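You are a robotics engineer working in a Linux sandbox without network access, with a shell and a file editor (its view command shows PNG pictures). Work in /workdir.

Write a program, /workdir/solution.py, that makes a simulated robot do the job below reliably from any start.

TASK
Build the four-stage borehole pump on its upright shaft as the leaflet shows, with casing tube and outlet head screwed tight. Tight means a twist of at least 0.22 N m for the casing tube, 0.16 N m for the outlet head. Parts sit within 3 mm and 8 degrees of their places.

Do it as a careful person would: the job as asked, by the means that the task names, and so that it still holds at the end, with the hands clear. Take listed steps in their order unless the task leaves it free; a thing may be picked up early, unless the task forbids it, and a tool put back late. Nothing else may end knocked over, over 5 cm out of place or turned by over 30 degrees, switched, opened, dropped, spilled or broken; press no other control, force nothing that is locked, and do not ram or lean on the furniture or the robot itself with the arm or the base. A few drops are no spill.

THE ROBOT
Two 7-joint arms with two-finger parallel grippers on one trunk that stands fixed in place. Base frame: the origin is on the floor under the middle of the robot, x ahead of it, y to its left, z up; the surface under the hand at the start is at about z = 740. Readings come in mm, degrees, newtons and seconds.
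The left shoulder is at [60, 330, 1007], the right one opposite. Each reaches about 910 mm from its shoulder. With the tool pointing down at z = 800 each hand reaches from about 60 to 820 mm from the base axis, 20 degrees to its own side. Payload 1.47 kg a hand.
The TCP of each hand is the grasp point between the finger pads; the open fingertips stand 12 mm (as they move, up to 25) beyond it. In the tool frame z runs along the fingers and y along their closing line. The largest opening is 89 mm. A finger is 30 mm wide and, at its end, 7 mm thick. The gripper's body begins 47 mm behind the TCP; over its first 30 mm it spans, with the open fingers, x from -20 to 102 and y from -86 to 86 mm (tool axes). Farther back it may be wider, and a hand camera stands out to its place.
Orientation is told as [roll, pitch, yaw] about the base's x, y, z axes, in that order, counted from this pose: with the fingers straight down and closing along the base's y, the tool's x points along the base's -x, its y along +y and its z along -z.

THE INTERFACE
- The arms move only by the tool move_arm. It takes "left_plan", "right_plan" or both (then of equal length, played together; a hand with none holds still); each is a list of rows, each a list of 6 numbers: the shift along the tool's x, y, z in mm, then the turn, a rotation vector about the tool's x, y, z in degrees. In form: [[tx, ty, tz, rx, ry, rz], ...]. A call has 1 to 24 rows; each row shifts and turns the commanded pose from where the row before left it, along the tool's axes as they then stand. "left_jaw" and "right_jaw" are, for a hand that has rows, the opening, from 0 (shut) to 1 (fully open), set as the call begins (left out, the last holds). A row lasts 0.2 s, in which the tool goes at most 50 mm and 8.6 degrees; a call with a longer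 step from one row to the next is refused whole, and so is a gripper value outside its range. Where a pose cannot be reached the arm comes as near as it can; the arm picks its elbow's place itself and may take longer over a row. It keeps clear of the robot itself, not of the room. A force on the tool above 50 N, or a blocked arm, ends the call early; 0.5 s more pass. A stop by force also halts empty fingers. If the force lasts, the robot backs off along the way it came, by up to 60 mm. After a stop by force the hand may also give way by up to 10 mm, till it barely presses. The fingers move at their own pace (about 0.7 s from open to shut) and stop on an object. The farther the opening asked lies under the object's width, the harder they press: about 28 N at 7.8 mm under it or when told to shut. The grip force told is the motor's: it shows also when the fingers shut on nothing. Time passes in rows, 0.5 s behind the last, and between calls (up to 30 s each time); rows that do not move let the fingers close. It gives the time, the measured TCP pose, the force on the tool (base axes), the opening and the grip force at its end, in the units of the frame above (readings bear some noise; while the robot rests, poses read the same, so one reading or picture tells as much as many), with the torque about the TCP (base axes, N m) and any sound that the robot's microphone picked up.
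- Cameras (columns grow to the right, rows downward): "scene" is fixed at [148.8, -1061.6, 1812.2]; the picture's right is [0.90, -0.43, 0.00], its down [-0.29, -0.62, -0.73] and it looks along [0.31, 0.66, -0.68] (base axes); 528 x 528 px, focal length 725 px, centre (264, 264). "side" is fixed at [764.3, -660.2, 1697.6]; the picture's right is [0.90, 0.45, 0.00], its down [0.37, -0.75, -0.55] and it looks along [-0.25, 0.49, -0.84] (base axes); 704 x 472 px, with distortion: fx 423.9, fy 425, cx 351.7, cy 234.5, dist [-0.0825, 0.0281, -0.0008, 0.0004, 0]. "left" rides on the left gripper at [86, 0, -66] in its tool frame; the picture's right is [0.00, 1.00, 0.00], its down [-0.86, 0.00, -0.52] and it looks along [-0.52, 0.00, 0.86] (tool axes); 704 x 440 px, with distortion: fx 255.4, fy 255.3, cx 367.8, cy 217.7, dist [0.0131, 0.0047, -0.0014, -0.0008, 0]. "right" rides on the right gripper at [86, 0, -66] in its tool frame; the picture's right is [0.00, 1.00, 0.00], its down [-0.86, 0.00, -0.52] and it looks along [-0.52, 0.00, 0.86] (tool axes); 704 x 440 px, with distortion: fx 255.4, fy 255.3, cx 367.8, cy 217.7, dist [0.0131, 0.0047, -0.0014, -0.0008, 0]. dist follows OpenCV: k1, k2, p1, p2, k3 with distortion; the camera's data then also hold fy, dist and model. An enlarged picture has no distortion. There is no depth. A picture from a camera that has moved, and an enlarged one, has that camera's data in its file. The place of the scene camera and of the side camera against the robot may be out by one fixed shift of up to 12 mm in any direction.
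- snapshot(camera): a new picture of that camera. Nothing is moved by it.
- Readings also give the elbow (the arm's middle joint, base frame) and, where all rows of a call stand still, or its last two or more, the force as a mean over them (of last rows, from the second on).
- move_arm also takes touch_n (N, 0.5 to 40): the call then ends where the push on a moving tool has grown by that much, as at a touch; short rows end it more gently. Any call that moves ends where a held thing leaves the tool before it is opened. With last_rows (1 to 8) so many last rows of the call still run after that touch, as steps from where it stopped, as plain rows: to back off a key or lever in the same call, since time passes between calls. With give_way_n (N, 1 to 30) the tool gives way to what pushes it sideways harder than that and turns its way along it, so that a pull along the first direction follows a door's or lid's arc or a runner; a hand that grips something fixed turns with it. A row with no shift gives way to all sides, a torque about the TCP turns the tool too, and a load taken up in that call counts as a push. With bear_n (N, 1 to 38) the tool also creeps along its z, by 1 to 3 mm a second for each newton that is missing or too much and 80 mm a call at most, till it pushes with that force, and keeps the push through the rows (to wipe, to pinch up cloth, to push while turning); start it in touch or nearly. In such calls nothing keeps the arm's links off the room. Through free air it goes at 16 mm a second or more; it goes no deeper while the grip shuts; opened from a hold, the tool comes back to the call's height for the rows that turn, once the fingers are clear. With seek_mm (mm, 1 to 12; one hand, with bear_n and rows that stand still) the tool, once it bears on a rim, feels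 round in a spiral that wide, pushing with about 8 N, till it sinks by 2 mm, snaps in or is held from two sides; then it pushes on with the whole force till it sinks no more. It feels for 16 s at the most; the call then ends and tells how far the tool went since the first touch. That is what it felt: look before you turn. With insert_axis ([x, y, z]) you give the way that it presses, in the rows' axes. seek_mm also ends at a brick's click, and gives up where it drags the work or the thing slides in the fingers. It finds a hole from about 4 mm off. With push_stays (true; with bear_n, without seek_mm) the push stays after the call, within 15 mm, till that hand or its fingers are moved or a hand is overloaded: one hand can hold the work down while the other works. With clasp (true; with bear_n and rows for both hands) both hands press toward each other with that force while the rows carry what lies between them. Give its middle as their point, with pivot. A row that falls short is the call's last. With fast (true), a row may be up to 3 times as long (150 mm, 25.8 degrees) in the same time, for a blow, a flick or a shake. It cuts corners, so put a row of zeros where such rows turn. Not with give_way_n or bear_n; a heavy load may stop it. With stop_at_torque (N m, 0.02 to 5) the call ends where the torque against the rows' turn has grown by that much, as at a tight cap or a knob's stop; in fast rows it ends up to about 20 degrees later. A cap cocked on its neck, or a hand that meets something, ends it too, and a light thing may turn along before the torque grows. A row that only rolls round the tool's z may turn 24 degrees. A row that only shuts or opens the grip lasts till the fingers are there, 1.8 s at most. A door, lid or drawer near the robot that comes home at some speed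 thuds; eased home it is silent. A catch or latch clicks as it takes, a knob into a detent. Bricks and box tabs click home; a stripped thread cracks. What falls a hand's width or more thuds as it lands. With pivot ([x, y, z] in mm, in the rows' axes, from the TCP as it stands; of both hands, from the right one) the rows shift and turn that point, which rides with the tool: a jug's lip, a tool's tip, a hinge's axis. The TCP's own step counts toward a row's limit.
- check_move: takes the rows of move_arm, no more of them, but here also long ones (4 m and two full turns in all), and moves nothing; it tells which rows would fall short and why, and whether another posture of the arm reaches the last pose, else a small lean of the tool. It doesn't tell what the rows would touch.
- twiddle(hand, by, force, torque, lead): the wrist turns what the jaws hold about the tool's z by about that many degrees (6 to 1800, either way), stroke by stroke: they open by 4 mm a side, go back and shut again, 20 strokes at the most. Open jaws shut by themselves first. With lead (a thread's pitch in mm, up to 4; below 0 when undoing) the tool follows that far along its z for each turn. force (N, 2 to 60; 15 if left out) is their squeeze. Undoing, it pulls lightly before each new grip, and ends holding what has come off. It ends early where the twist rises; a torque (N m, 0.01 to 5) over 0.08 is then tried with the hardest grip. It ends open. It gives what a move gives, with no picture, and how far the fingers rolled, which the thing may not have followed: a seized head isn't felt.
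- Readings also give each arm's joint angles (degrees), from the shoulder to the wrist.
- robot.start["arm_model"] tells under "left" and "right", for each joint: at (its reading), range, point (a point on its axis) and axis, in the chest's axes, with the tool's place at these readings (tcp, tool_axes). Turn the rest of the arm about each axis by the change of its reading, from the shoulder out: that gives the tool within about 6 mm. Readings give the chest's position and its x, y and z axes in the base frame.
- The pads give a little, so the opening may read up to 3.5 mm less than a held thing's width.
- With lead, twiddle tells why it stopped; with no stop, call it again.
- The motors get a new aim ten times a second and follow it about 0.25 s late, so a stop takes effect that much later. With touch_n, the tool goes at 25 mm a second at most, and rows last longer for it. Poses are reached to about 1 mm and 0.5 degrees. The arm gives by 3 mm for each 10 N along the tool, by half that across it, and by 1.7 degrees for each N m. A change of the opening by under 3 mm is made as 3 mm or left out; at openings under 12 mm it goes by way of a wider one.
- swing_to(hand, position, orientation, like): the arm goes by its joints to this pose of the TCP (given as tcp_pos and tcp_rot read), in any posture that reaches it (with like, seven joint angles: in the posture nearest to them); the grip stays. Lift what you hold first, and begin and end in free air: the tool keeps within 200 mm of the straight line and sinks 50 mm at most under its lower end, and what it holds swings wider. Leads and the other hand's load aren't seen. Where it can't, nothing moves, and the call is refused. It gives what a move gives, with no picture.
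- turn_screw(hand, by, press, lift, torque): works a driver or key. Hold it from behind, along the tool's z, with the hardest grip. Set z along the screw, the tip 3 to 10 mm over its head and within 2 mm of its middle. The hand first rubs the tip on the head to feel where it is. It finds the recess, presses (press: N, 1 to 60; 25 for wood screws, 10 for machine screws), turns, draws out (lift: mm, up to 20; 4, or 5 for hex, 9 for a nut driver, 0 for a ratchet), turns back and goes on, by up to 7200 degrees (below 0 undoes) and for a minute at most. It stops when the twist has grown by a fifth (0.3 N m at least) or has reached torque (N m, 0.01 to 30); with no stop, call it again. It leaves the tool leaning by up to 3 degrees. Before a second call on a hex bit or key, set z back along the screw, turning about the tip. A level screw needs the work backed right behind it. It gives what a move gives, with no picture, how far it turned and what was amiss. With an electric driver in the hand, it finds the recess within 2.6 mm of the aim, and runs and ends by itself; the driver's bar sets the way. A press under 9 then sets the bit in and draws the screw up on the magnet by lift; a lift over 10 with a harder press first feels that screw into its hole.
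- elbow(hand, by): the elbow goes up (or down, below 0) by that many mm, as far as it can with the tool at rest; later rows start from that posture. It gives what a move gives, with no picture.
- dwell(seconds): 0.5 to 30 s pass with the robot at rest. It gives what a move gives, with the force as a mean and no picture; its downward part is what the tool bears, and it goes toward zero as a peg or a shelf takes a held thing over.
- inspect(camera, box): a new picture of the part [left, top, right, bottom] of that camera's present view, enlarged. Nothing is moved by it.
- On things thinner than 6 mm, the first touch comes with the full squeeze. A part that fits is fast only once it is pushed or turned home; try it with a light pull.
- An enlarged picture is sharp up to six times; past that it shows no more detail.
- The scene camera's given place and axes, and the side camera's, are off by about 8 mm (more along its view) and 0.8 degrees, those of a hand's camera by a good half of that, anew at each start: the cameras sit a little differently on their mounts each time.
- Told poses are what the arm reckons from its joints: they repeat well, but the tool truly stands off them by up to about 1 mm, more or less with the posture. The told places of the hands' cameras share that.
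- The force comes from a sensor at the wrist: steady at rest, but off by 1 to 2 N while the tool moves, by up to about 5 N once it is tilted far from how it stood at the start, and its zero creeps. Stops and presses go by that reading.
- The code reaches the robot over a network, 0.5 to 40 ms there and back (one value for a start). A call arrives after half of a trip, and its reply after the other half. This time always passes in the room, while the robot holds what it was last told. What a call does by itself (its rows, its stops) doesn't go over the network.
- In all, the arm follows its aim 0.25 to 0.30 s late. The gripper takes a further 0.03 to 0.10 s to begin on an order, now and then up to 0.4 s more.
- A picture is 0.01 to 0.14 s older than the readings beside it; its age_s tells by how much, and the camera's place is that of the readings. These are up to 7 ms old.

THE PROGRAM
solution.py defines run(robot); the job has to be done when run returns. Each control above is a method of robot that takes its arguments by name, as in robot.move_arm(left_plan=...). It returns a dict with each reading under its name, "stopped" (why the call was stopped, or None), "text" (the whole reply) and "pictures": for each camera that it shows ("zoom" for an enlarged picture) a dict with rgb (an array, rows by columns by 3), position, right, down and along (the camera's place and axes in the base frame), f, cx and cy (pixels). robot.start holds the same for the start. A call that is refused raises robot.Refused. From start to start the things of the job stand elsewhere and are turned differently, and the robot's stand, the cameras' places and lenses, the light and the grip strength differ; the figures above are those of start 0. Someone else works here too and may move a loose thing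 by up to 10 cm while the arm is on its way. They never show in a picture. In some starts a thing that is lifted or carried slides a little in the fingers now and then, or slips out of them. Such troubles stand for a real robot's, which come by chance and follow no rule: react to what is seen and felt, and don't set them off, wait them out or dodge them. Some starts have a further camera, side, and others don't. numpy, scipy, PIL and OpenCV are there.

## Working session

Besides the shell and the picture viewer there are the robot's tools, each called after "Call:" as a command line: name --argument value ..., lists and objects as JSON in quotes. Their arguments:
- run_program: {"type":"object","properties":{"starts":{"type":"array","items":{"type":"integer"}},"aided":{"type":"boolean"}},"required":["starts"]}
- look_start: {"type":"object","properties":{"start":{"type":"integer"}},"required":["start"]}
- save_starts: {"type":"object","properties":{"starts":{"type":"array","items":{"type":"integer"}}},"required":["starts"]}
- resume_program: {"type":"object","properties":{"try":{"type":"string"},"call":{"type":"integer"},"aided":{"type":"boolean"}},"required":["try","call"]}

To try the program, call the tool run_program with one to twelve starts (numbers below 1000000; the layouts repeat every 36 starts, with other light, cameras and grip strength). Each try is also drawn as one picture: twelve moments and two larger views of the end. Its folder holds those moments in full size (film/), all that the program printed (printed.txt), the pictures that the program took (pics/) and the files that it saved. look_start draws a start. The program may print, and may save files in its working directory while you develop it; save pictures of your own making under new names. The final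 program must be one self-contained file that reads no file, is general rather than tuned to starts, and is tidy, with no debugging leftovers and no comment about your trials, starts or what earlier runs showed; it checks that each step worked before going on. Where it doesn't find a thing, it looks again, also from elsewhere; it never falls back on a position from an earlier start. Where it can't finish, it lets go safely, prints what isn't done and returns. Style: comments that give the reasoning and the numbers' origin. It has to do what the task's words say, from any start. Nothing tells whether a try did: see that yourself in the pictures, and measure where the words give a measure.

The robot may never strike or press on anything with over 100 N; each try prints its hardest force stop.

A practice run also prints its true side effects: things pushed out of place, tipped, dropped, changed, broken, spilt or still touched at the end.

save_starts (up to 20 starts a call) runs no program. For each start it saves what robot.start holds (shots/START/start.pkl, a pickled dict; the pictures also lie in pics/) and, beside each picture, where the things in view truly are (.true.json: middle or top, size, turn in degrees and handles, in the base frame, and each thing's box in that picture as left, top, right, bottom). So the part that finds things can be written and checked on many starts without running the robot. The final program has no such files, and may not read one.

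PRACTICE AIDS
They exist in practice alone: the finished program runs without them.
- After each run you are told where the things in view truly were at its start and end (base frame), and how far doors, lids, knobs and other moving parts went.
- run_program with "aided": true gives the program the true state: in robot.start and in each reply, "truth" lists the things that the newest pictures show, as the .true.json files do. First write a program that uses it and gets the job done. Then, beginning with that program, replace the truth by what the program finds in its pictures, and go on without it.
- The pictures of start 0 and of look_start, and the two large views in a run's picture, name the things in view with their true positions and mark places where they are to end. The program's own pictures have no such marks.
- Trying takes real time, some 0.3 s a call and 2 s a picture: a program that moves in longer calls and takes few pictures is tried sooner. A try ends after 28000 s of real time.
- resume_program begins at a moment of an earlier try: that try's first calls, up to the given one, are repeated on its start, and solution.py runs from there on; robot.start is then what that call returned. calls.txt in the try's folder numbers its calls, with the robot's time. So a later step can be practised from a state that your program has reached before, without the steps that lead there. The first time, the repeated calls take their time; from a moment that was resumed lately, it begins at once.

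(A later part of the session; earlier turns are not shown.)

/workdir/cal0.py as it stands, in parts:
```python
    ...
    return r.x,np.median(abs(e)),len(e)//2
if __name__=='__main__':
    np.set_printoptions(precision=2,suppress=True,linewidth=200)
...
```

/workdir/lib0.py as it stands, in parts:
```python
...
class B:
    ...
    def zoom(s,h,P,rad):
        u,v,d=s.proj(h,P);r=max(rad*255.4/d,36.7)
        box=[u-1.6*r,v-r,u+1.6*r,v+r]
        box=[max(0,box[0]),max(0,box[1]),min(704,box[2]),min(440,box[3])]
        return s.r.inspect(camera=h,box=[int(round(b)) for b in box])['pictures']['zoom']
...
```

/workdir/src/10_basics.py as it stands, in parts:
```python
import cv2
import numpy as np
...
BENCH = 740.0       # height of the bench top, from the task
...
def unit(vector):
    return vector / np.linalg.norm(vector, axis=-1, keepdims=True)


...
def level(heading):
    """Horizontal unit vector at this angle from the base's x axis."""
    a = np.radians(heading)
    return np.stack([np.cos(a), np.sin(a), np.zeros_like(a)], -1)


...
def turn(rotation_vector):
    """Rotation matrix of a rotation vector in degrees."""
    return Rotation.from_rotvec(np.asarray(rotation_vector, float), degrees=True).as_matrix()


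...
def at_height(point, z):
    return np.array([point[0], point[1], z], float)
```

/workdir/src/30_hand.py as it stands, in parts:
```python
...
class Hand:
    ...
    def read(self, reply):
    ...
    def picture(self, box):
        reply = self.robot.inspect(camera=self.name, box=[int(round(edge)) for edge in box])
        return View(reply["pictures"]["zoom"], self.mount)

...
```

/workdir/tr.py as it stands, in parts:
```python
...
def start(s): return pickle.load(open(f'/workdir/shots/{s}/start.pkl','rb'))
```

```bash
cd /workdir; cat > src/15_view.py <<'E'


# ------------------------------------------------------------------ pictures

class View:
    """An enlarged, and so undistorted, picture with its camera.

    `mount` corrects the camera's told place (mm) and axes (degrees). `wood` is the bench's
    colour to this camera: colours are judged against it, which takes out light and colour cast."""

    def __init__(self, picture, mount, wood):
        self.rgb = picture["rgb"]
        self.tone = np.log((self.rgb + 10.0) / (wood + 10.0)).astype(np.float32)
        self.size = np.array(self.rgb.shape[1::-1])
        self.told_place = np.array(picture["position"], float)
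        axes = np.array([picture["right"], picture["down"], picture["along"]], float).T
        self.told_axes = Rotation.from_matrix(axes).as_matrix()
        # The told centre counts from the corner of a pixel, array indices from its middle.
        self.lens = np.array([[picture["f"], 0, picture["cx"] - 0.5],
                              [0, picture["f"], picture["cy"] - 0.5], [0, 0, 1]])
        self.correct(mount)

    def correct(self, mount):
        self.place = self.told_place + self.told_axes @ mount[:3]
        self.axes = self.told_axes @ turn(mount[3:6])

    def project(self, points):
        local = (np.asarray(points, float) - self.place) @ self.axes @ self.lens.T
        return local[..., :2] / np.maximum(local[..., 2:], 1e-3)

    def on_plane(self, pixels, z):
        rays = np.c_[pixels, np.ones(len(pixels))] @ np.linalg.inv(self.lens).T @ self.axes.T
        return self.place + rays * ((z - self.place[2]) / rays[:, 2:])

    def shows(self, points, margin=2):
        pixels = self.project(points)
        return ((pixels > margin) & (pixels < self.size - 1 - margin)).all(-1)

    def pixel_size(self, point):
        """Millimetres to a pixel at that point."""
        return (point - self.place) @ self.axes[:, 2] / self.lens[0, 0]

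    def plan(self, corner, shape, z, scale=1.0):
        """The level plane at height z redrawn as a map (columns along x, rows along y, `scale`
        mm to a pixel), and the part of that map which the picture covers."""
        steps = np.column_stack([[scale, 0, 0], [0, scale, 0], at_height(corner, z) - self.place])
        matrix, flags = self.lens @ self.axes.T @ steps, cv2.INTER_LINEAR | cv2.WARP_INVERSE_MAP
        shrink = scale * self.lens[0, 0] / (self.place[2] - z)
        tone = cv2.GaussianBlur(self.tone, (0, 0), shrink / 2.5) if shrink > 1.5 else self.tone
        size = (int(shape[0]), int(shape[1]))
        seen = cv2.warpPerspective(np.full(tone.shape[:2], 255, np.uint8), matrix, size, flags=flags)
        return cv2.warpPerspective(tone, matrix, size, flags=flags, borderMode=cv2.BORDER_REPLICATE), seen == 255


def sample(image, pixels):
    """Bilinear values of an image at an array of pixels."""
    flat = pixels.reshape(-1, pixels.shape[-2], 2).astype(np.float32)
    values = cv2.remap(image, flat, None, cv2.INTER_LINEAR, borderMode=cv2.BORDER_REPLICATE)
    return values.reshape(pixels.shape[:-1] + image.shape[2:])


def colour(tone):
    """Lightness, red over green and blue over green of a tone, all as logarithms against wood."""
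    return np.stack([tone.mean(-1), tone[..., 0] - tone[..., 1], tone[..., 2] - tone[..., 1]], -1)


def is_wood(tone):
    return (np.abs(colour(cv2.GaussianBlur(tone, (0, 0), 1.5))) < [0.5, 0.1, 0.14]).all(-1)


# --------------------------------------------------------------- calibration

FIELD = np.array([[270.0, -620.0], [930.0, 510.0]])      # corners of the bench within reach


def match_grain(views, search):
    """Pixels that show the same speck of wood in two views, as (view, view, pixels, pixels)."""
    half, scale = 12, 0.8                     # patches of 20 mm
    reach = half + int(search / scale)
    maps, pairs = [], []
    for view in views:
        tone, seen = view.plan(FIELD[0], (FIELD[1] - FIELD[0]) / scale, BENCH, scale)
        grain = cv2.GaussianBlur(tone.mean(2), (0, 0), 1) - cv2.GaussianBlur(tone.mean(2), (0, 0), 5)
        bare = cv2.erode((is_wood(tone) & seen).astype(np.uint8), np.ones((2 * half + 7,) * 2), borderValue=0)
        bare[:reach] = bare[-reach:] = bare[:, :reach] = bare[:, -reach:] = 0
        maps.append((grain, bare))
    for a, b in itertools.combinations(range(len(views)), 2):
        specks = cv2.goodFeaturesToTrack(maps[a][0], 60, 0.05, half, mask=maps[a][1] & maps[b][1], blockSize=9)
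        found = []
        for x, y in np.reshape([] if specks is None else specks, (-1, 2)).astype(int):
            likeness = cv2.matchTemplate(maps[b][0][y - reach:y + reach + 1, x - reach:x + reach + 1],
                                         maps[a][0][y - half:y + half + 1, x - half:x + half + 1],
                                         cv2.TM_CCOEFF_NORMED)
            _, best, _, (u, v) = cv2.minMaxLoc(likeness)
            if best > 0.8 and 0 < min(u, v) and max(u, v) < len(likeness) - 1:
                offset = summit(likeness[v - 1:v + 2, u - 1:u + 2])
                if np.abs(offset).max() < 1:
                    found.append([[x, y], np.array([x + u, y + v]) + half - reach + offset])
        if len(found) > 3:
            points = np.insert(FIELD[0] + scale * np.array(found), 2, BENCH, -1)
            pairs.append((views[a], views[b], views[a].project(points[:, 0]), views[b].project(points[:, 1])))
    return pairs


def summit(w):
    """Where the paraboloid through 3 by 3 values has its top, from their middle."""
    twist = (w[2, 2] + w[0, 0] - w[0, 2] - w[2, 0]) / 4
    bend = np.array([[w[1, 2] + w[1, 0] - 2 * w[1, 1], twist], [twist, w[2, 1] + w[0, 1] - 2 * w[1, 1]]])
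    return -np.linalg.pinv(bend) @ [w[1, 2] - w[1, 0], w[2, 1] - w[0, 1]] / 2


def calibrate(views):
    """The camera's error on its mount and the bench's height: the values at which views from
    different headings and leans agree on where the wood's specks are. The views are corrected.
    Also returns the median disagreement that is left, in mm."""
    def misses(values):
        for view in views:
            view.correct(values)
        z = BENCH + values[6]
        apart = [(a.on_plane(in_a, z) - b.on_plane(in_b, z))[:, :2].ravel() for a, b, in_a, in_b in pairs]
        return np.concatenate(apart + [values / [50, 50, 50, 5, 5, 5, 20]])

    values = np.zeros(7)
    for search in (18, 4):                    # the told mount puts a speck up to 15 mm off
        pairs = match_grain(views, search)
        values = least_squares(misses, values, loss="soft_l1", f_scale=0.3).x
    left = np.abs(misses(values))
    return values[:6], BENCH + values[6], np.median(left) if len(left) > 200 else np.inf
E
sed -i 's/^import cv2$/import itertools\n\nimport cv2/' src/10_basics.py
cat > dev.py <<'E'
import glob
for _f in sorted(glob.glob('/workdir/src/[1-8]*.py')): exec(compile(open(_f).read(),_f,'exec'))
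import json,time,pickle,os
def pic(f):
    j=json.load(open(f[:-4]+'.json'));j['rgb']=cv2.imread(f)[...,::-1].copy();return j
def load(f,fix=np.zeros(6),wood=np.array([150.,125,105])):
    return View(pic(f),fix,wood)
class Fake:
    def __init__(s,n=0):
        s.start=pickle.load(open(f'/workdir/shots/{n}/start.pkl','rb'))
def truth(s):
    names={}
    for f in glob.glob(f'/workdir/shots/{s}/pics/*.true.json'):
        for t in json.load(open(f))['things']:
            names[(t['name'],tuple(t['centre']))]=t
    return list(names.values())
np.set_printoptions(precision=2,suppress=True,linewidth=200)
E
cat > /tmp/a.py <<'E'
exec(open('/workdir/dev.py').read())
out={}
for s in (0,2,3,5,6,9,11,13):
    Z=sorted(glob.glob(f'runs/012_start{s}/pics/*zoom.png'))
    for k in (0,1):
        t=time.time()
        P=[pic(f) for f in Z[6*k:6*k+6]]
        wood=np.median(np.concatenate([p['rgb'].reshape(-1,3) for p in P]),0)
        V=[View(p,np.zeros(6),wood) for p in P]
        m,z,e=calibrate(V);out[s,k]=(m,z,wood)
        print(s,k,wood,m,round(z,2),round(e,3),round(time.time()-t,1))
pickle.dump(out,open('cal012.pkl','wb'))
E
python /tmp/a.py
```

```text
0 0 [146. 128. 109.] [ 0.69 -1.55 -6.94 -0.1  -0.16 -0.44] 739.46 0.203 2.7
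0 1 [165. 141. 121.] [2.48 2.06 1.26 0.03 0.03 0.01] 740.63 0.177 2.6
2 0 [137. 123. 109.] [ 0.38  1.66 -0.91 -0.11  0.29  0.25] 740.39 0.219 2.6
2 1 [158. 140. 125.] [ 0.4   1.95 -3.21  0.37 -0.09 -0.46] 739.45 0.17 2.6
3 0 [140. 116.  99.] [ 1.04  0.24  2.23  0.05 -0.11 -0.22] 738.53 0.193 2.4
3 1 [153. 143. 127.] [-2.71 -4.86 15.11 -0.    0.06 -0.41] 736.11 0.279 2.2
5 0 [119. 109.  99.] [ 4.68  2.57 -3.56 -0.46  0.51  0.2 ] 741.73 0.181 2.3
5 1 [139. 122. 105.] [-6.96  0.62  4.35  0.07 -0.23  0.37] 738.81 0.213 2.4
6 0 [124. 113. 104.] [-2.68 -1.31 -2.21  0.18  0.07 -0.17] 739.03 0.204 2.6
6 1 [124. 113. 103.] [ 2.31  1.15 -0.97  0.06 -0.19 -0.01] 740.12 0.172 2.8
9 0 [139. 122. 112.] [ 0.18 -3.85 -3.55 -0.3   0.06  0.02] 739.53 0.25 2.7
9 1 [138. 129. 121.] [-2.99 -2.5  -5.41 -0.02 -0.04 -0.11] 740.67 0.166 2.8
11 0 [140. 119. 105.] [-0.39 -0.46 -2.75 -0.41  0.21  0.29] 740.72 0.222 2.6
11 1 [149. 131. 123.] [-0.78  2.04 -7.68 -0.42 -0.3  -0.27] 741.21 0.142 3.4
13 0 [164. 147. 133.] [-1.1   2.38 -2.93  0.04  0.11 -0.44] 741.33 0.131 2.9
13 1 [165. 153. 142.] [ 2.21  3.94 -5.46 -0.49  0.16  0.06] 740.58 0.138 2.9
```

```bash
cd /workdir; cat > /tmp/a.py <<'E'
exec(open('/workdir/dev.py').read())
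cal=pickle.load(open('cal012.pkl','rb'))
for s in (0,2,3,5,6,9,11,13):
    Z=sorted(glob.glob(f'runs/012_start{s}/pics/*zoom.png'))
    for k in (0,1):
        m,z,wood=cal[s,k]
        V=[View(pic(f),m,wood) for f in Z[6*k:6*k+6]]
        pairs=match_grain(V,4)
        L=[v.lens.copy() for v in V]
        for mode in (0,1,2):
            def misses(x):
                for v,l in zip(V,L):
                    v.correct(x);v.lens=l.copy();v.lens[0,0]*=1+x[7]/100;v.lens[1,1]*=1+x[7]/100
                if mode==2:
                    for i,v in enumerate(V): v.place=v.place+x[8+3*i:11+3*i]
                zz=BENCH+x[6]
                ap=[(a.on_plane(ia,zz)-b.on_plane(ib,zz))[:,:2].ravel() for a,b,ia,ib in pairs]
                return np.concatenate(ap+[x[:8]/[50,50,50,5,5,5,20,1e-4 if mode==0 else 20],x[8:]/.7])
            r=least_squares(misses,np.r_[m,z-740,0,np.zeros(18 if mode==2 else 0)],loss='soft_l1',f_scale=.3)
            print(s,k,mode,r.x[:8],round(np.median(abs(r.fun)),3),len(r.fun)//2, r.x[8:].std() if mode==2 else '')
E
python /tmp/a.py
```

```text
0 0 0 [ 0.71 -1.54 -6.93 -0.09 -0.17 -0.44 -0.56 -0.  ] 0.204 701 
0 0 1 [ 0.93 -1.23 -5.61 -0.07 -0.19 -0.45 -0.   -0.48] 0.18 701 
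0 0 2 [ 1.03 -0.6  -4.73  0.02 -0.19 -0.46  0.48 -0.78] 0.083 710 0.20532954963751252
0 1 0 [2.49 2.03 1.3  0.03 0.02 0.   0.58 0.  ] 0.177 659 
0 1 1 [2.51 2.   1.18 0.03 0.02 0.   0.51 0.05] 0.177 659 
0 1 2 [ 2.51  2.94  3.81  0.15 -0.    0.02  1.52 -0.85] 0.107 668 0.2775486813528189
2 0 0 [ 0.37  1.67 -0.91 -0.11  0.29  0.25  0.4  -0.  ] 0.222 618 
2 0 1 [ 0.45  1.82 -0.55 -0.09  0.29  0.25  0.63 -0.15] 0.212 618 
2 0 2 [ 0.28  1.73  0.47 -0.1   0.32  0.24  0.65 -0.47] 0.1 627 0.27262101691839363
2 1 0 [ 0.39  1.94 -3.2   0.37 -0.09 -0.46 -0.57  0.  ] 0.168 645 
2 1 1 [ 0.48  1.85 -3.57  0.36 -0.1  -0.46 -0.75  0.14] 0.171 645 
2 1 2 [ 0.14  2.42 -1.57  0.43 -0.07 -0.45  0.05 -0.55] 0.116 654 0.19329329314071542
3 0 0 [ 1.03  0.24  2.24  0.05 -0.11 -0.22 -1.48 -0.  ] 0.194 631 
3 0 1 [ 1.07  0.34  2.67  0.06 -0.11 -0.22 -1.26 -0.17] 0.204 631 
3 0 2 [ 0.98  1.38  3.86  0.18 -0.08 -0.27  0.16 -0.83] 0.072 640 0.27950175798401883
3 1 0 [-2.71 -4.86 15.12 -0.    0.06 -0.41 -3.9  -0.  ] 0.277 642 
3 1 1 [-2.73 -4.84 15.24 -0.    0.06 -0.41 -3.85 -0.05] 0.274 642 
3 1 2 [-2.77 -3.34 15.14  0.16  0.04 -0.33 -1.7  -0.48] 0.109 651 0.372247478699718
5 0 0 [ 4.66  2.55 -3.53 -0.46  0.51  0.2   1.69  0.  ] 0.181 680 
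5 0 1 [ 4.62  2.5  -3.8  -0.46  0.52  0.2   1.58  0.1 ] 0.182 680 
5 0 2 [ 4.89  3.12 -0.14 -0.36  0.49  0.23  1.43 -0.83] 0.094 689 0.2439131129259465
5 1 0 [-6.96  0.62  4.35  0.08 -0.23  0.37 -1.19 -0.  ] 0.211 696 
5 1 1 [-7.01  0.67  4.57  0.08 -0.22  0.37 -1.05 -0.1 ] 0.213 696 
5 1 2 [-7.29  1.69  9.34  0.28 -0.19  0.29 -2.03 -1.03] 0.1 705 0.264946203811909
6 0 0 [-2.68 -1.32 -2.19  0.18  0.07 -0.17 -0.99  0.  ] 0.205 719 
6 0 1 [-2.74 -1.43 -2.62  0.17  0.08 -0.16 -1.23  0.17] 0.202 719 
6 0 2 [-2.44 -0.97 -0.49  0.24  0.05 -0.18 -0.83 -0.48] 0.115 728 0.2553092127087312
6 1 0 [ 2.32  1.16 -0.98  0.06 -0.19 -0.01  0.13 -0.  ] 0.172 682 
6 1 1 [ 2.2   1.34 -0.3   0.07 -0.18 -0.01  0.53 -0.29] 0.171 682 
6 1 2 [ 2.04  1.53  1.37  0.09 -0.16  0.    0.94 -0.82] 0.1 691 0.188407326849589
9 0 0 [ 0.2  -3.86 -3.54 -0.3   0.06  0.02 -0.48 -0.  ] 0.246 685 
9 0 1 [ 0.31 -3.61 -2.74 -0.28  0.05  0.02  0.02 -0.34] 0.24 685 
9 0 2 [-0.4  -3.7  -0.8  -0.28  0.14  0.05 -0.34 -0.78] 0.088 694 0.28747633492287583
9 1 0 [-2.98 -2.51 -5.4  -0.02 -0.04 -0.11  0.66 -0.  ] 0.166 657 
9 1 1 [-3.26 -2.05 -3.97  0.01 -0.01 -0.09  1.76 -0.67] 0.13 657 
9 1 2 [-3.21 -1.74 -4.22  0.03 -0.03 -0.05  2.58 -0.78] 0.075 666 0.13379644569137616
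11 0 0 [-0.39 -0.49 -2.74 -0.41  0.21  0.29  0.7   0.  ] 0.222 704 
11 0 1 [-0.57 -0.63 -3.98 -0.42  0.23  0.3   0.37  0.42] 0.218 704 
11 0 2 [ 0.18  0.82  0.99 -0.19  0.16  0.33  0.31 -0.85] 0.077 713 0.2993166610462346
11 1 0 [-0.78  2.05 -7.7  -0.42 -0.3  -0.27  1.23 -0.  ] 0.142 683 
11 1 1 [-0.9   2.15 -7.09 -0.41 -0.28 -0.26  1.44 -0.21] 0.138 683 
11 1 2 [-1.19  3.05 -4.94 -0.29 -0.26 -0.27  1.67 -0.81] 0.107 692 0.18510174360104747
13 0 0 [-1.1   2.38 -2.94  0.04  0.11 -0.44  1.34  0.  ] 0.131 680 
13 0 1 [-1.21  2.21 -3.66  0.03  0.13 -0.43  0.98  0.28] 0.128 680 
13 0 2 [-1.17  2.47 -0.97  0.08  0.13 -0.42  0.8  -0.42] 0.083 689 0.25044429019273773
13 1 0 [ 2.2   3.93 -5.46 -0.49  0.16  0.06  0.57 -0.  ] 0.14 563 
13 1 1 [ 2.13  4.04 -5.11 -0.48  0.17  0.06  0.74 -0.13] 0.137 563 
13 1 2 [ 2.03  4.82 -3.09 -0.37  0.16  0.08  1.14 -0.73] 0.107 572 0.23584508274567934
```

```bash
cd /workdir; for f in runs/012_start0/pics/{006,028,049,051,063,100,107}_zoom.json runs/012_start3/pics/006_zoom.json; do python -c "
import json,sys,cv2
j=json.load(open('$f'));print({k:v for k,v in j.items() if k not in ('position','right','down','along')},cv2.imread('$f'[:-4]+'png').shape)"; done; cat runs/012_start0/pics/005_right.json; cat > /tmp/a.py <<'E'
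exec(open('/workdir/dev.py').read())
cal=pickle.load(open('cal012.pkl','rb'))
for s in (0,2,3,5):
    Z=sorted(glob.glob(f'runs/012_start{s}/pics/*zoom.png'))
    for k in (0,1):
        m,z,wood=cal[s,k]
        V=[View(pic(f),m,wood) for f in Z[6*k:6*k+6]]
        pairs=match_grain(V,4)
        L=[v.lens.copy() for v in V]
        for mode in (2,3):
            def misses(x):
                for i,(v,l) in enumerate(zip(V,L)):
                    v.correct(x);v.lens=l.copy();v.lens[0,0]*=1+x[7]/100;v.lens[1,1]*=1+x[8]/100
                    v.place=v.place+x[9+3*i:12+3*i]
                    if mode==3: v.axes=v.axes@turn(x[27+3*i:30+3*i]/7)
                zz=BENCH+x[6]
                ap=[(a.on_plane(ia,zz)-b.on_plane(ib,zz))[:,:2].ravel() for a,b,ia,ib in pairs]
                return np.concatenate(ap+[x[:9]/[50,50,50,5,5,5,20,20,20],x[9:]/2])
            r=least_squares(misses,np.r_[m,z-740,0,0,np.zeros(18 if mode==2 else 36)],loss='soft_l1',f_scale=.3)
            print(s,k,mode,r.x[:9],round(np.median(abs(r.fun)),3),len(r.fun)//2, r.x[9:27].std().round(2),(r.x[27:].std()/7).round(3) if mode==3 else '')
E
python /tmp/a.py
```

```text
{'f': 433.0, 'cx': 377.0, 'cy': 365.0, 'age_s': 0.039} (442, 704, 3)
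{'f': 433.0, 'cx': 377.0, 'cy': 365.0, 'age_s': 0.05} (442, 704, 3)
{'f': 1523.7, 'cx': 359.6, 'cy': 224.5, 'age_s': 0.027} (442, 704, 3)
{'f': 1454.6, 'cx': 350.3, 'cy': 906.5, 'age_s': 0.047} (442, 704, 3)
{'f': 1537.3, 'cx': 359.6, 'cy': 221.7, 'age_s': 0.028} (442, 704, 3)
{'f': 425.4, 'cx': 155.8, 'cy': 261.5, 'age_s': 0.05} (442, 704, 3)
{'f': 563.4, 'cx': 354.2, 'cy': 224.1, 'age_s': 0.029} (442, 704, 3)
{'f': 433.0, 'cx': 377.0, 'cy': 365.0, 'age_s': 0.037} (442, 704, 3)
{"position": [430.2, -420.3, 1130.2], "right": [-0.5015, -0.8652, -0.0034], "down": [-0.808, 0.467, 0.3591], "along": [-0.3092, 0.1829, -0.9333], "f": 255.4, "cx": 367.8, "cy": 217.7, "fy": 255.3, "dist": [0.0131, 0.0047, -0.0014, -0.0008, 0], "model": "radial", "age_s": 0.033}0 0 2 [ 0.98 -1.54 -5.37 -0.05 -0.21 -0.39 -1.14 -0.21 -0.11] 0.076 710 0.2 
0 0 3 [ 0.9  -1.29 -4.86 -0.05 -0.16 -0.47 -0.89 -0.45 -0.37] 0.069 719 0.13 0.024
0 1 2 [ 2.58  2.23  0.89  0.05 -0.01  0.08  1.57 -0.07  0.05] 0.095 668 0.21 
0 1 3 [ 2.74  2.14  2.21  0.03  0.03  0.01  0.7  -0.17 -0.06] 0.09 677 0.16 0.037
2 0 2 [ 0.15  1.03 -1.86 -0.18  0.32  0.23  0.46  0.24  0.36] 0.095 627 0.21 
2 0 3 [-0.05  0.72  1.86 -0.07  0.25  0.22 -1.77 -0.27 -0.17] 0.062 636 0.15 0.066
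2 1 2 [ 0.16  1.81 -3.58  0.36 -0.06 -0.44 -0.16  0.07  0.17] 0.108 654 0.2 
2 1 3 [-0.11  1.73 -2.07  0.37 -0.07 -0.44 -0.79 -0.11 -0.02] 0.101 663 0.2 0.028
3 0 2 [ 0.89  0.92  2.37  0.13 -0.08 -0.26 -0.17 -0.33 -0.23] 0.056 640 0.2 
3 0 3 [ 0.95  0.56  2.74  0.11 -0.11 -0.26 -1.31 -0.12 -0.02] 0.053 649 0.12 0.021
3 1 2 [-2.66 -3.14 10.12  0.1   0.01 -0.17  1.63  0.12  0.22] 0.1 651 0.55 
3 1 3 [-2.51 -2.52 11.85  0.02  0.04 -0.37  0.38  0.04  0.16] 0.055 660 0.18 0.096
5 0 2 [ 4.79  1.69  0.4  -0.45  0.46  0.38 -1.55 -0.18 -0.07] 0.086 689 0.33 
5 0 3 [ 4.62  1.81 -1.4  -0.44  0.5   0.23 -0.08 -0.15 -0.05] 0.072 698 0.09 0.034
5 1 2 [-7.14  0.31 13.65  0.27 -0.12 -0.06 -6.53 -0.88 -0.83] 0.094 705 0.77 
5 1 3 [-7.11  0.88  3.81  0.11 -0.23  0.35 -0.46  0.08  0.2 ] 0.062 714 0.17 0.033
```

```bash
cd /workdir; python - <<'E'
import re
s=open('src/15_view.py').read()
a=s.index('def calibrate(views):')
s=s[:a]+'''def calibrate(views):
    """The camera's error on its mount: the one at which views from different headings and leans
    agree on where the wood's specks are. The views are corrected by it. Also returns the median
    disagreement that is left, in mm."""
    def misses(mount):
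        for view in views:
            view.correct(mount)
        apart = [(a.on_plane(in_a, BENCH) - b.on_plane(in_b, BENCH))[:, :2].ravel() for a, b, in_a, in_b in pairs]
        return np.concatenate(apart + [mount / [50, 50, 50, 5, 5, 5]])

    mount = np.zeros(6)
    for search in (20, 4):                    # the told mount can put a speck 15 mm off
        pairs = match_grain(views, search)
        mount = least_squares(misses, mount, loss="soft_l1", f_scale=0.3).x
    left = np.abs(misses(mount))
    return mount, np.median(left) if len(left) > 200 else np.inf
'''
open('src/15_view.py','w').write(s)
E
cat > /tmp/a.py <<'E'
exec(open('/workdir/dev.py').read())
out={}
for s in (0,2,3,5,6,9,11,13):
    Z=sorted(glob.glob(f'runs/012_start{s}/pics/*zoom.png'))
    for k in (0,1):
        P=[pic(f) for f in Z[6*k:6*k+6]]
        wood=np.median(np.concatenate([p['rgb'].reshape(-1,3) for p in P]),0)
        V=[View(p,np.zeros(6),wood) for p in P]
        m,e=calibrate(V);out[s,k]=(m,wood)
        print(s,k,m,round(e,3))
pickle.dump(out,open('cal012.pkl','wb'))
E
python /tmp/a.py
cat > meas.py <<'E'
exec(open('/workdir/dev.py').read())
from scipy.ndimage import maximum_filter
def grads(v,s=1.):
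    g=cv2.GaussianBlur(v.tone,(0,0),s)
    v.gx=cv2.Sobel(g,cv2.CV_32F,1,0)/8;v.gy=cv2.Sobel(g,cv2.CV_32F,0,1)/8
def energy(V,c,r,z,n=120):
    a=np.linspace(0,2*np.pi,n,endpoint=False);E=0
    r=np.asarray(r,float)[...,None];z=np.asarray(z,float)[...,None]
    P=np.stack(np.broadcast_arrays(c[0]+r*np.cos(a),c[1]+r*np.sin(a),z+0*a),-1)
    for v in V:
        uv=v.project(P);t=np.roll(uv,-1,-2)-np.roll(uv,1,-2);t/=np.linalg.norm(t,axis=-1,keepdims=True)+1e-9
        e=np.linalg.norm(sample(v.gx,uv)*t[...,1:2]-sample(v.gy,uv)*t[...,0:1],axis=-1)
        E=E+np.sqrt(e).mean(-1)
    return E/len(V)
def rz(V,c,rr,zz,top=14,z0=740):
    E=np.array([energy(V,c,rr,np.full(len(rr),z)) for z in zz])
    m=(maximum_filter(E,(9,5))==E);idx=np.argwhere(m);idx=sorted(idx,key=lambda i:-E[tuple(i)])[:top]
    print([(round(float(rr[j]),2),round(float(zz[i]-z0),1),round(float(E[i,j]),2)) for i,j in idx])
    return E
def measure(name,V,p,r,z,zmax,top=9):
    for v in V:grads(v)
    best=None
    for dx in np.arange(-3,3.1,.5):
        for dy in np.arange(-3,3.1,.5):
            rr,zz=np.meshgrid(np.arange(r-1.5,r+1.6,.25),np.arange(z-3,z+3.1,.5))
            E=energy(V,(p[0]+dx,p[1]+dy),rr.ravel(),740+zz.ravel(),48);k=E.argmax()
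            if best is None or E[k]>best[0]: best=(E[k],p[0]+dx,p[1]+dy,rr.ravel()[k],740+zz.ravel()[k])
    o=minimize(lambda q:-energy(V,q[:2],[q[2]],[q[3]])[0],best[1:],method='Powell').x
    print(name,o)
    return rz(V,o[:2],np.arange(3,32,.1),np.arange(738,740+zmax,.25),top)
E
cat > /tmp/a.py <<'E'
exec(open('/workdir/meas.py').read())
cal=pickle.load(open('cal012.pkl','rb'))
Z=sorted(glob.glob('runs/012_start0/pics/*zoom.png'))[12:]
i=0
for name,p,n,r,z,zmax in (('spider',(718,349),4,24,18.5,22),('spacer',(765,145),4,6.5,12,15),('sleeve',(457,83),3,6,11,14),('strainer',(465,-4),3,29.5,26,30)):
    V=[load(f,*cal[0,1]) for f in Z[i:i+n]];i+=n
    measure(name,V,p,r,z,zmax)
Z=sorted(glob.glob('runs/011_start0/pics/*zoom.png'));i=0
for name,p,n,k,zmax in (('cup',(673,-111),4,0,20),('imp',(500,-272),3,0,25),('diff',(410,-97),3,0,15),('head',(596,-305),3,0,55),('poppet',(465,175),3,1,25),('seat',(720,43),3,1,15)):
    V=[load(f,*cal[0,k]) for f in Z[i:i+n]];i+=n
    r,z={'cup':(24,15.5),'imp':(21,7),'diff':(24,11.5),'head':(30,12),'poppet':(17.5,7),'seat':(24,11)}[name]
    measure(name,V,p,r,z,zmax)
E
python /tmp/a.py
```

```text
0 0 [ 0.7  -1.3  -7.42 -0.08 -0.16 -0.45] 0.199
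0 1 [ 2.46  1.81  1.84  0.02  0.03 -0.  ] 0.179
2 0 [ 0.33  1.46 -0.56 -0.12  0.3   0.26] 0.223
2 1 [ 0.39  2.18 -3.7   0.38 -0.1  -0.45] 0.17
3 0 [ 1.14  0.97  0.89  0.11 -0.12 -0.24] 0.19
3 1 [-2.96 -2.94 11.53  0.15  0.08 -0.34] 0.258
5 0 [ 4.56  1.8  -1.98 -0.51  0.52  0.23] 0.194
5 1 [-7.05  1.14  3.25  0.11 -0.22  0.39] 0.226
6 0 [-2.66 -0.9  -3.09  0.21  0.08 -0.18] 0.206
6 1 [ 2.32  1.09 -0.86  0.05 -0.19 -0.01] 0.176
9 0 [ 0.19 -3.66 -4.   -0.29  0.06  0.01] 0.243
9 1 [-2.96 -2.76 -4.79 -0.03 -0.04 -0.12] 0.171
11 0 [-0.39 -0.78 -2.11 -0.43  0.21  0.31] 0.216
11 1 [-0.78  1.57 -6.55 -0.45 -0.29 -0.29] 0.166
13 0 [-1.15  1.81 -1.75  0.01  0.12 -0.41] 0.157
13 1 [ 2.22  3.71 -4.91 -0.5   0.16  0.05] 0.142
spider [718.63 349.39  23.91 758.27]
[(23.9, 18.2, 0.41), (12.5, 14.0, 0.4), (8.6, 14.0, 0.35), (26.9, 18.2, 0.33), (25.9, 1.0, 0.3), (25.2, -2.0, 0.26), (25.5, 16.0, 0.26), (20.3, 4.8, 0.26), (28.1, 5.5, 0.26)]
spacer [765.53 144.98   6.18 751.38]
[(6.2, 11.2, 0.46), (7.4, 13.5, 0.35), (8.4, 11.8, 0.34), (7.2, 9.8, 0.34), (7.8, 10.8, 0.32), (7.9, 12.5, 0.32), (7.3, 11.5, 0.31), (7.7, -1.5, 0.3), (6.9, -2.0, 0.29)]
sleeve [457.85  82.83   6.01 750.68]
[(6.0, 10.8, 0.55), (8.2, 10.5, 0.47), (8.5, 2.0, 0.38), (6.1, 7.0, 0.37), (5.9, 13.8, 0.36), (6.2, 1.0, 0.36), (6.3, -1.8, 0.35), (8.3, 7.2, 0.33), (8.0, 13.8, 0.31)]
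strainer [465.66  -4.73  28.17 766.49]
[(28.2, 26.5, 0.52), (29.5, 26.5, 0.47), (28.4, 24.5, 0.4), (29.7, 24.0, 0.38), (28.8, 20.8, 0.38), (29.2, 28.5, 0.37), (29.3, 16.5, 0.37), (29.5, 15.0, 0.37), (29.1, 19.0, 0.37)]
cup [ 673.86 -110.66   24.21  754.19]
[(24.2, 14.2, 0.41), (26.9, 14.5, 0.37), (10.0, 3.0, 0.32), (25.5, 12.2, 0.31), (25.8, -1.5, 0.3), (8.9, 1.2, 0.3), (22.8, 16.5, 0.29), (24.8, 11.0, 0.29), (27.0, 10.8, 0.28)]
imp [ 500.55 -271.97   21.53  747.2 ]
[(21.5, 7.2, 0.5), (5.4, 21.0, 0.46), (22.0, 1.5, 0.4), (5.4, 14.5, 0.35), (11.9, 7.5, 0.33), (5.7, -2.0, 0.33), (5.5, 5.0, 0.31), (20.4, 22.0, 0.26), (23.3, 4.2, 0.26)]
diff [410.18 -97.05  24.03 750.96]
[(8.9, 3.5, 0.4), (24.0, 11.0, 0.37), (26.9, 11.2, 0.36), (27.4, 4.0, 0.33), (25.4, -0.2, 0.29), (23.4, 4.8, 0.28), (25.3, 8.8, 0.28), (28.0, -1.8, 0.27), (24.3, 6.0, 0.27)]
head [ 594.76 -308.89   29.73  756.87]
[(12.6, 43.0, 0.57), (29.7, 16.8, 0.33), (20.5, 42.0, 0.31), (13.2, 28.5, 0.3), (13.5, 20.5, 0.29), (13.9, 10.0, 0.29), (24.0, 23.0, 0.29), (26.0, -0.5, 0.28), (23.5, 28.0, 0.27)]
poppet [467.34 176.98  17.47 749.27]
[(17.5, 9.2, 0.38), (16.5, 10.8, 0.3), (16.8, 6.0, 0.29), (5.1, 19.8, 0.28), (5.2, 9.0, 0.28), (5.6, 9.8, 0.28), (5.9, 21.0, 0.28), (16.7, 8.0, 0.27), (6.2, 11.0, 0.27)]
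seat [720.61  42.46  23.87 752.26]
[(11.8, 6.8, 0.52), (27.0, 12.2, 0.45), (11.9, 2.2, 0.45), (19.0, 10.8, 0.4), (12.1, -1.0, 0.36), (23.9, 12.2, 0.36), (27.7, 4.2, 0.36), (28.0, 2.5, 0.31), (10.7, 4.2, 0.31)]
```

```bash
cd /workdir; cat > /tmp/det0.py <<'E'
exec(open('/workdir/dev.py').read())
from scipy.ndimage import maximum_filter
K={'strainer':([(28.2,26),(29.5,26)],[(28.85,26),(15,0)]),
'spacer':([(6.2,11.5),(8.3,11.5)],[(7.3,11.5),(2,6)]),
'cup':([(24.1,15),(27,15),(9.5,3)],[(25.5,15),(15,4)]),
'impeller':([(21.5,7.7),(12,8),(5.4,21)],[(17,8),(2,18)]),
'diffuser':([(24,11.3),(27,11.3),(8.9,3.8)],[(25.5,11.3),(17,8)]),
'sleeve':([(6,11),(8.1,11)],[(7,11),(2,6)]),
'spider':([(24,18.5),(27,18.5),(12.5,14),(8.6,14)],[(25.5,18.5),(10.5,14)]),
'seat':([(24,12.5),(27,12.5),(19,11),(11.8,7)],[(25.5,12.5),(21,11)]),
'poppet':([(17.5,9.2)],[(12,9.2),(2,21)]),
'head':([(12.6,43.3),(20,43),(29.8,17)],[(16.3,43.3),(5,40)]),
'base':([(24,60),(26.5,60)],[(25,60),(15,48)])}
def edge_field(tone,s=.8,eps=.05):
    g=cv2.GaussianBlur(tone,(0,0),s)
    gx=cv2.Sobel(g,cv2.CV_32F,1,0,scale=1/8);gy=cv2.Sobel(g,cv2.CV_32F,0,1,scale=1/8)
    xx,yy,xy=(gx*gx).sum(2),(gy*gy).sum(2),(gx*gy).sum(2)
    f=cv2.GaussianBlur(np.dstack([xx-yy,2*xy,xx+yy]),(0,0),.6)
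    return f[...,:2]/(f[...,2:]+eps**2)
def cands(v,rings):
    h=rings[0][1];rs=[r for r,z in rings if abs(z-h)<1]
    w,hh=v.size;foot=v.on_plane(np.array([[0,0],[w,0],[0,hh],[w,hh]]),740+h)[:,:2]
    lo=np.maximum(foot.min(0),FIELD[0]);hi=np.minimum(foot.max(0),FIELD[1])
    tone,seen=v.plan(lo,hi-lo,740+h)
    f=edge_field(tone)*seen[...,None]
    y,x=np.mgrid[-33:34,-33:34];r=np.hypot(x,y);a=2*np.arctan2(y,x)
    k=sum(np.exp(-(r-q)**2/.5)/q for q in rs);k/=k.sum()
    s=cv2.filter2D(f[...,0],-1,k*np.cos(a))+cv2.filter2D(f[...,1],-1,k*np.sin(a))
    iy,ix=np.nonzero((s>.25)&(s==maximum_filter(s,15)))
    return lo+np.c_[ix,iy],s[iy,ix]
def circ(c,r,h,n=48):
    return at_height(c,740+h)+r*level(np.arange(n)*360/n)
def feats(v,c,rings,bands):
    o=[]
    for r,h in rings:
        uv=v.project(circ(c,r,h));t=np.roll(uv,1,0)-np.roll(uv,-1,0);a=2*np.arctan2(t[:,1],t[:,0])
        f=sample(v.edges,uv[None])[0];o.append(-(f[:,0]*np.cos(a)+f[:,1]*np.sin(a)).mean())
    cols=[np.median(colour(sample(v.tone,v.project(circ(c,r,h))[None])[0]),0) for r,h in bands]
    return np.array(o),np.array(cols)
if __name__=='__main__':
  cal=pickle.load(open('cal012.pkl','rb'));R={}
  for s in (0,2,3,5,6,9,11,13):
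    t=time.time()
    Z=sorted(glob.glob(f'runs/012_start{s}/pics/*zoom.png'))[:12]
    V=[load(f,*cal[s,i//6]) for i,f in enumerate(Z)]
    for v in V: v.edges=edge_field(v.tone)
    for name,(rings,bands) in K.items():
        for i,v in enumerate(V):
            for c,sc in zip(*cands(v,rings)):
                if v.shows(circ(c,max(rings)[0],rings[0][1])).mean()>.9:
                    R.setdefault(name,[]).append((s,i,c,sc,*feats(v,c,rings,bands)))
    print(s,time.time()-t)
  pickle.dump(R,open('/tmp/R.pkl','wb'))
E
python /tmp/det0.py; cat > /tmp/a.py <<'E'
exec(open('/workdir/dev.py').read())
R=pickle.load(open('/tmp/R.pkl','rb'))
T={s:truth(s) for s in (0,2,3,5,6,9,11,13)}
for name,L in R.items():
    pos=[];neg=[]
    for s,i,c,sc,e,cols in L:
        near=[t['name'] for t in T[s] if np.hypot(*(np.array(t['centre'][:2])-c))<3]
        if name in('seat','poppet','head','base'): ok=not near and e.mean()>(.5 if name!='base' else .5) and {'seat':abs(cols[0,1])<.3 and cols[0,2]>0,'poppet':cols[0,1]<-.4,'head':cols[0,2]<-.3,'base':cols[0,2]<-.3}[name]
        else: ok=bool(near) and name in near[0]
        (pos if ok else neg).append(np.r_[sc,e.mean(),e,cols.ravel()])
    pos=np.array(pos);neg=np.array(neg)
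    print(name,len(pos),len(neg))
    for q in (2,50,98): print('   ',np.percentile(pos,q,axis=0))
    print('  neg e',np.sort(neg[:,1])[::-1][[0,2,5,10,20]] if len(neg)>20 else neg[:,1])
E
python /tmp/a.py
```

```text
0 12.238612413406372
2 10.767208576202393
3 11.230851888656616
5 11.720290422439575
6 10.82582402229309
9 11.45714545249939
11 9.791176319122314
13 10.142782211303711
strainer 23 1048
    [ 0.92  0.95  0.95  0.94 -0.18 -0.11  0.06 -0.64 -0.07  0.01]
    [ 0.95  0.96  0.97  0.95  0.23 -0.09  0.08 -0.48 -0.03  0.05]
    [ 0.97  0.98  0.98  0.97  0.62 -0.03  0.13 -0.28 -0.01  0.08]
  neg e [0.97 0.92 0.9  0.87 0.83]
spacer 31 2923
    [ 0.81  0.81  0.9   0.72 -0.09 -0.05 -0.46 -1.16 -0.06 -0.36]
    [ 0.91  0.92  0.95  0.9   0.17  0.01 -0.36 -0.89 -0.   -0.  ]
    [ 0.95  0.96  0.97  0.96  0.48  0.09 -0.11 -0.66  0.12  0.09]
  neg e [0.97 0.96 0.96 0.95 0.94]
cup 72 804
    [ 0.77  0.62  0.8   0.69  0.25 -0.79 -0.12  0.1  -0.74 -0.15  0.12]
    [ 0.85  0.71  0.9   0.81  0.43 -0.52 -0.09  0.11 -0.39 -0.11  0.13]
    [ 0.89  0.86  0.93  0.87  0.78 -0.31 -0.06  0.12  0.   -0.08  0.14]
  neg e [0.93 0.92 0.92 0.91 0.89]
impeller 104 771
    [ 0.74  0.75  0.91  0.54  0.76  0.47 -0.17 -0.01 -1.39 -0.08 -0.21]
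    [ 0.84  0.85  0.96  0.72  0.87  0.6  -0.11  0.06 -0.45 -0.04 -0.09]
    [ 0.93  0.93  0.98  0.89  0.92  0.75 -0.07  0.15 -0.05  0.03 -0.05]
  neg e [0.73 0.71 0.68 0.65 0.63]
diffuser 95 775
    [ 0.86  0.83  0.8   0.89  0.75 -0.01 -0.61  0.39 -0.29 -0.72  0.46]
    [ 0.9   0.91  0.87  0.95  0.92  0.14 -0.5   0.5  -0.07 -0.52  0.56]
    [ 0.92  0.93  0.92  0.96  0.95  0.32 -0.38  0.55  0.16 -0.38  0.65]
  neg e [0.93 0.9  0.88 0.87 0.84]
sleeve 30 2994
    [ 0.92  0.93  0.93  0.92  0.38 -0.15  0.06 -0.94 -0.08  0.01]
    [ 0.95  0.94  0.95  0.94  0.56 -0.1   0.09 -0.69 -0.04  0.03]
    [ 0.96  0.97  0.97  0.97  0.69 -0.07  0.13 -0.5  -0.    0.07]
  neg e [0.96 0.95 0.95 0.94 0.92]
spider 24 825
    [ 0.89  0.76  0.89  0.86  0.38  0.78 -0.18  0.46 -0.02 -0.53 -0.12  0.11]
    [ 0.9   0.78  0.91  0.91  0.46  0.88 -0.02  0.61  0.01 -0.41 -0.08  0.12]
    [ 0.92  0.82  0.94  0.95  0.59  0.93  0.12  0.75  0.05 -0.08 -0.05  0.13]
  neg e [0.87 0.85 0.84 0.81 0.79]
seat 63 805
    [ 0.52  0.51  0.69  0.29  0.23  0.19 -1.02 -0.13  0.01 -0.73 -0.17  0.04]
    [ 0.85  0.63  0.87  0.85  0.51  0.42 -0.58 -0.08  0.1  -0.38 -0.12  0.13]
    [ 0.96  0.97  0.97  0.97  0.97  0.97  0.5  -0.    0.13  0.48 -0.09  0.15]
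  neg e [0.72 0.7  0.68 0.66 0.65]
poppet 238 1565
    [ 0.51  0.51  0.51 -0.33 -0.97 -0.34 -0.43 -0.97 -0.34]
    [ 0.56  0.55  0.55 -0.11 -0.53  0.54 -0.07 -0.51  0.49]
    [ 0.93  0.93  0.93  0.13 -0.41  0.64  0.22 -0.01  0.65]
  neg e [0.94 0.93 0.91 0.9  0.88]
head 17 704
    [ 0.86  0.77  0.87  0.74  0.71 -0.05 -0.02 -0.55 -1.74 -0.07 -0.51]
    [ 0.89  0.88  0.91  0.84  0.86  0.15  0.09 -0.51 -1.26  0.03 -0.03]
    [ 0.91  0.89  0.93  0.87  0.89  0.32  0.12 -0.38 -1.01  0.18  0.06]
  neg e [0.76 0.75 0.71 0.7  0.63]
base 33 877
    [ 0.57  0.51  0.36  0.46 -0.42 -0.03 -0.52 -0.47  0.05 -0.58]
    [ 0.8   0.73  0.65  0.81 -0.16  0.11 -0.41 -0.04  0.1  -0.49]
    [ 0.88  0.91  0.91  0.91  0.25  0.14 -0.32  0.23  0.19 -0.41]
  neg e [0.95 0.95 0.93 0.92 0.89]
```

```bash
cd /workdir; python - <<'E'
s=open('src/15_view.py').read()
s=s.replace('''        self.correct(mount)

    def correct''','''        self.slopes = edge_tensor(self.tone)
        self.correct(mount)

    def correct''')
s=s.replace('''def sample(image, pixels):''','''def edge_tensor(tone):
    """For each pixel the squared slope of the colours: as a vector at twice the slope's angle,
    so that dark-to-light and light-to-dark edges are alike, and as its whole size."""
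    smooth = cv2.GaussianBlur(tone, (0, 0), 0.8)
    dx, dy = (cv2.Sobel(smooth, cv2.CV_32F, *order, scale=1 / 8) for order in ((1, 0), (0, 1)))
    xx, yy, xy = (cv2.transform(product, np.ones((1, 3))) for product in (dx * dx, dy * dy, dx * dy))
    return cv2.GaussianBlur(np.dstack([xx - yy, 2 * xy, xx + yy]), (0, 0), 0.6)


def sample(image, pixels):''')
s=s.replace("FIELD = np.array([[270.0, -620.0], [930.0, 510.0]])","FIELD = np.array([[270.0, -700.0], [930.0, 510.0]])")
open('src/15_view.py','w').write(s)
E
cat > src/17_fit.py <<'E'


# ------------------------------------------------- fitting outlines to edges

FAINT_EDGE = 0.05       # slope of the log colours per pixel at which an edge counts half


def on_edges(view, points, onward, slopes, power=1.0):
    """How well curves lie on edges that run their way, per point. `onward` is each point moved
    a little along its curve. With power 1 any clear edge counts as 1, whatever its contrast;
    with a lower power strong edges count more, which makes the best place stand out sharper."""
    pixels = view.project(points)
    dx, dy = np.moveaxis(unit(view.project(onward) - pixels + 1e-9), -1, 0)
    slope = sample(slopes, pixels)
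    across = slope[..., 0] * (dy * dy - dx * dx) - slope[..., 1] * 2 * dx * dy
    inside = ((pixels > 1) & (pixels < view.size - 2)).all(-1)
    return inside * across / (slope[..., 2] + FAINT_EDGE ** 2) ** power


def fit(views, outline, start, reach, rounds=4):
    """The values at which outline(values, view) lies best on the views' edges, and a score of
    up to 1. It searches a grid within `reach` of the start (the first value is in mm), then
    ever finer ones; edges are widened to suit each grid, so that none falls between its points."""
    best, step = np.array(start, float), np.array(reach, float) / 3
    grid = np.array(list(itertools.product(*[range(-3, 4) if size else [0] for size in step])))
    for _ in range(rounds):
        values, total = best + grid * step, 0
        for view in views:
            points, onward = outline(values, view)
            blur = 0.4 * step[0] / view.pixel_size(points[len(grid) // 2].mean(0))
            slopes = cv2.GaussianBlur(view.slopes, (0, 0), blur) if blur > 0.5 else view.slopes
            total = total + on_edges(view, points, onward, slopes, 0.75).mean(-1)
        best, step = values[np.argmax(total)], step / 3
    return best, np.mean([on_edges(view, *outline(best[None], view), view.slopes).mean() for view in views])


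def circle(radius, height, count=48):
    return radius * level(np.arange(count) * 360 / count) + height * UP


def round_outline(rings):
    """Outline of level circles (radius, height) round an upright axis; values: its foot."""
    shape = np.vstack([circle(radius, height) for radius, height in rings])
    return lambda feet, view: (feet[:, None] + shape, feet[:, None] + shape @ turn(UP).T)


def polygon_outline(sides, apothem):
    """Outline of a level regular polygon; values: its middle and the heading of one of its flats."""
    along = np.linspace(-0.8, 0.8, 9)[:, None, None] * apothem * np.tan(np.pi / sides)

    def outline(values, view):
        normals = values[:, 3:, None] + np.arange(sides) * 360 / sides
        points = values[:, None, None, :3] + apothem * level(normals) + along.T[..., None] .transpose(0, 2, 1, 3) * level(normals + 90)
        return points.reshape(len(values), -1, 3), (points + 0.1 * level(normals + 90)).reshape(len(values), -1, 3)
    return outline


TUBE_RADIUS, TUBE_LENGTH = 29.5, 140.0


def lying_tube_outline(values, view):
    """Outline of the tube on its side; values: x and y of its middle, and its heading."""
    middle = np.insert(values[:, :2], 2, BENCH + TUBE_RADIUS, 1)[:, None]
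    axis, across = level(values[:, 2:]), level(values[:, 2:] + 90)
    # Seen along the axis, the camera stands at this angle round the tube, and sees this far round.
    aside, above = np.sum((view.place - middle) * across, -1), view.place[2] - middle[..., 2]
    facing, half = np.arctan2(above, aside), np.arccos(TUBE_RADIUS / np.hypot(above, aside))
    ends, flanks = np.linspace(-0.9, 0.9, 16), np.linspace(-0.95, 0.95, 24)
    lengthwise = np.r_[-np.ones(16), np.ones(16), flanks, flanks]
    roundwise = np.r_[ends, ends, -np.ones(24), np.ones(24)]
    on_end = np.arange(80) < 32

    def surface(lengthwise, roundwise):
        angle = (facing + half * roundwise)[..., None]
        return (middle + axis * lengthwise[:, None] * TUBE_LENGTH / 2
                + TUBE_RADIUS * (across * np.cos(angle) + UP * np.sin(angle)))
    return surface(lengthwise, roundwise), surface(lengthwise + 0.01 * ~on_end, roundwise + 0.01 * on_end)
E
python - <<'E'
s=open('/workdir/src/17_fit.py').read()
s=s.replace('''    along = np.linspace(-0.8, 0.8, 9)[:, None, None] * apothem * np.tan(np.pi / sides)

    def outline(values, view):
        normals = values[:, 3:, None] + np.arange(sides) * 360 / sides
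        points = values[:, None, None, :3] + apothem * level(normals) + along.T[..., None] .transpose(0, 2, 1, 3) * level(normals + 90)
        return points.reshape(len(values), -1, 3), (points + 0.1 * level(normals + 90)).reshape(len(values), -1, 3)
    return outline
''','''    along = np.tile(np.linspace(-0.8, 0.8, 9), sides)[:, None] * apothem * np.tan(np.pi / sides)

    def outline(values, view):
        normals = values[:, 3:] + np.repeat(np.arange(sides) * 360 / sides, 9)
        points = values[:, None, :3] + apothem * level(normals) + along * level(normals + 90)
        return points, points + 0.1 * level(normals + 90)
    return outline
''')
open('/workdir/src/17_fit.py','w').write(s)
E
cat > /tmp/a.py <<'E'
exec(open('/workdir/dev.py').read())
cal=pickle.load(open('cal012.pkl','rb'))
Z=sorted(glob.glob('runs/012_start0/pics/*zoom.png'))
V=[load(f,*cal[0,0]) for f in Z[-4:]+Z[:6]]
V=[v for v in V if v.shows(np.array([560,-450,770.]),0)]
print(len(V))
for TUBE_RADIUS in (29,29.5,30,30.5):
  for TUBE_LENGTH in (134,136,138,140,142,144):
    print(TUBE_RADIUS,TUBE_LENGTH,*fit(V,lying_tube_outline,(560,-450,50),(20,20,20)))
E
python /tmp/a.py
```

```text
5
29 134 [ 551.85 -445.56   55.43] 0.4184561191457196
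29 136 [ 550.62 -447.53   55.43] 0.45167699355738977
29 138 [ 550.86 -447.28   55.43] 0.5254156616753491
29 140 [ 550.37 -447.78   55.43] 0.459481121186424
29 142 [ 549.63 -448.77   55.43] 0.43065702726676125
29 144 [ 549.14 -449.75   55.43] 0.4204421866324298
29.5 134 [ 551.6  -445.31   55.43] 0.4562180701956896
29.5 136 [ 550.86 -446.54   55.43] 0.5082367037224972
29.5 138 [ 550.37 -446.79   55.19] 0.5733472882428854
29.5 140 [ 549.88 -447.78   55.19] 0.4836391671562942
29.5 142 [ 549.14 -448.77   55.19] 0.4704619794833933
29.5 144 [ 548.64 -449.51   55.19] 0.46393052276730706
30 134 [ 551.36 -445.31   55.43] 0.4378726208700285
30 136 [ 550.62 -446.54   55.19] 0.5120366414376012
30 138 [ 550.37 -446.79   55.19] 0.53420139740117
30 140 [ 549.63 -447.78   55.19] 0.4544594806051864
30 142 [ 549.14 -448.52   55.19] 0.44348243973716184
30 144 [ 548.64 -449.51   55.19] 0.4385681270788022
30.5 134 [ 551.11 -445.56   54.69] 0.3353465228087814
30.5 136 [ 549.88 -446.54   55.19] 0.40901297397400044
30.5 138 [ 550.12 -446.05   55.19] 0.40712733454830835
30.5 140 [ 550.62 -445.31   55.19] 0.3450527214917839
30.5 142 [ 548.89 -448.52   54.69] 0.3388650238022093
30.5 144 [ 548.15 -449.26   54.69] 0.33193618138677045
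```

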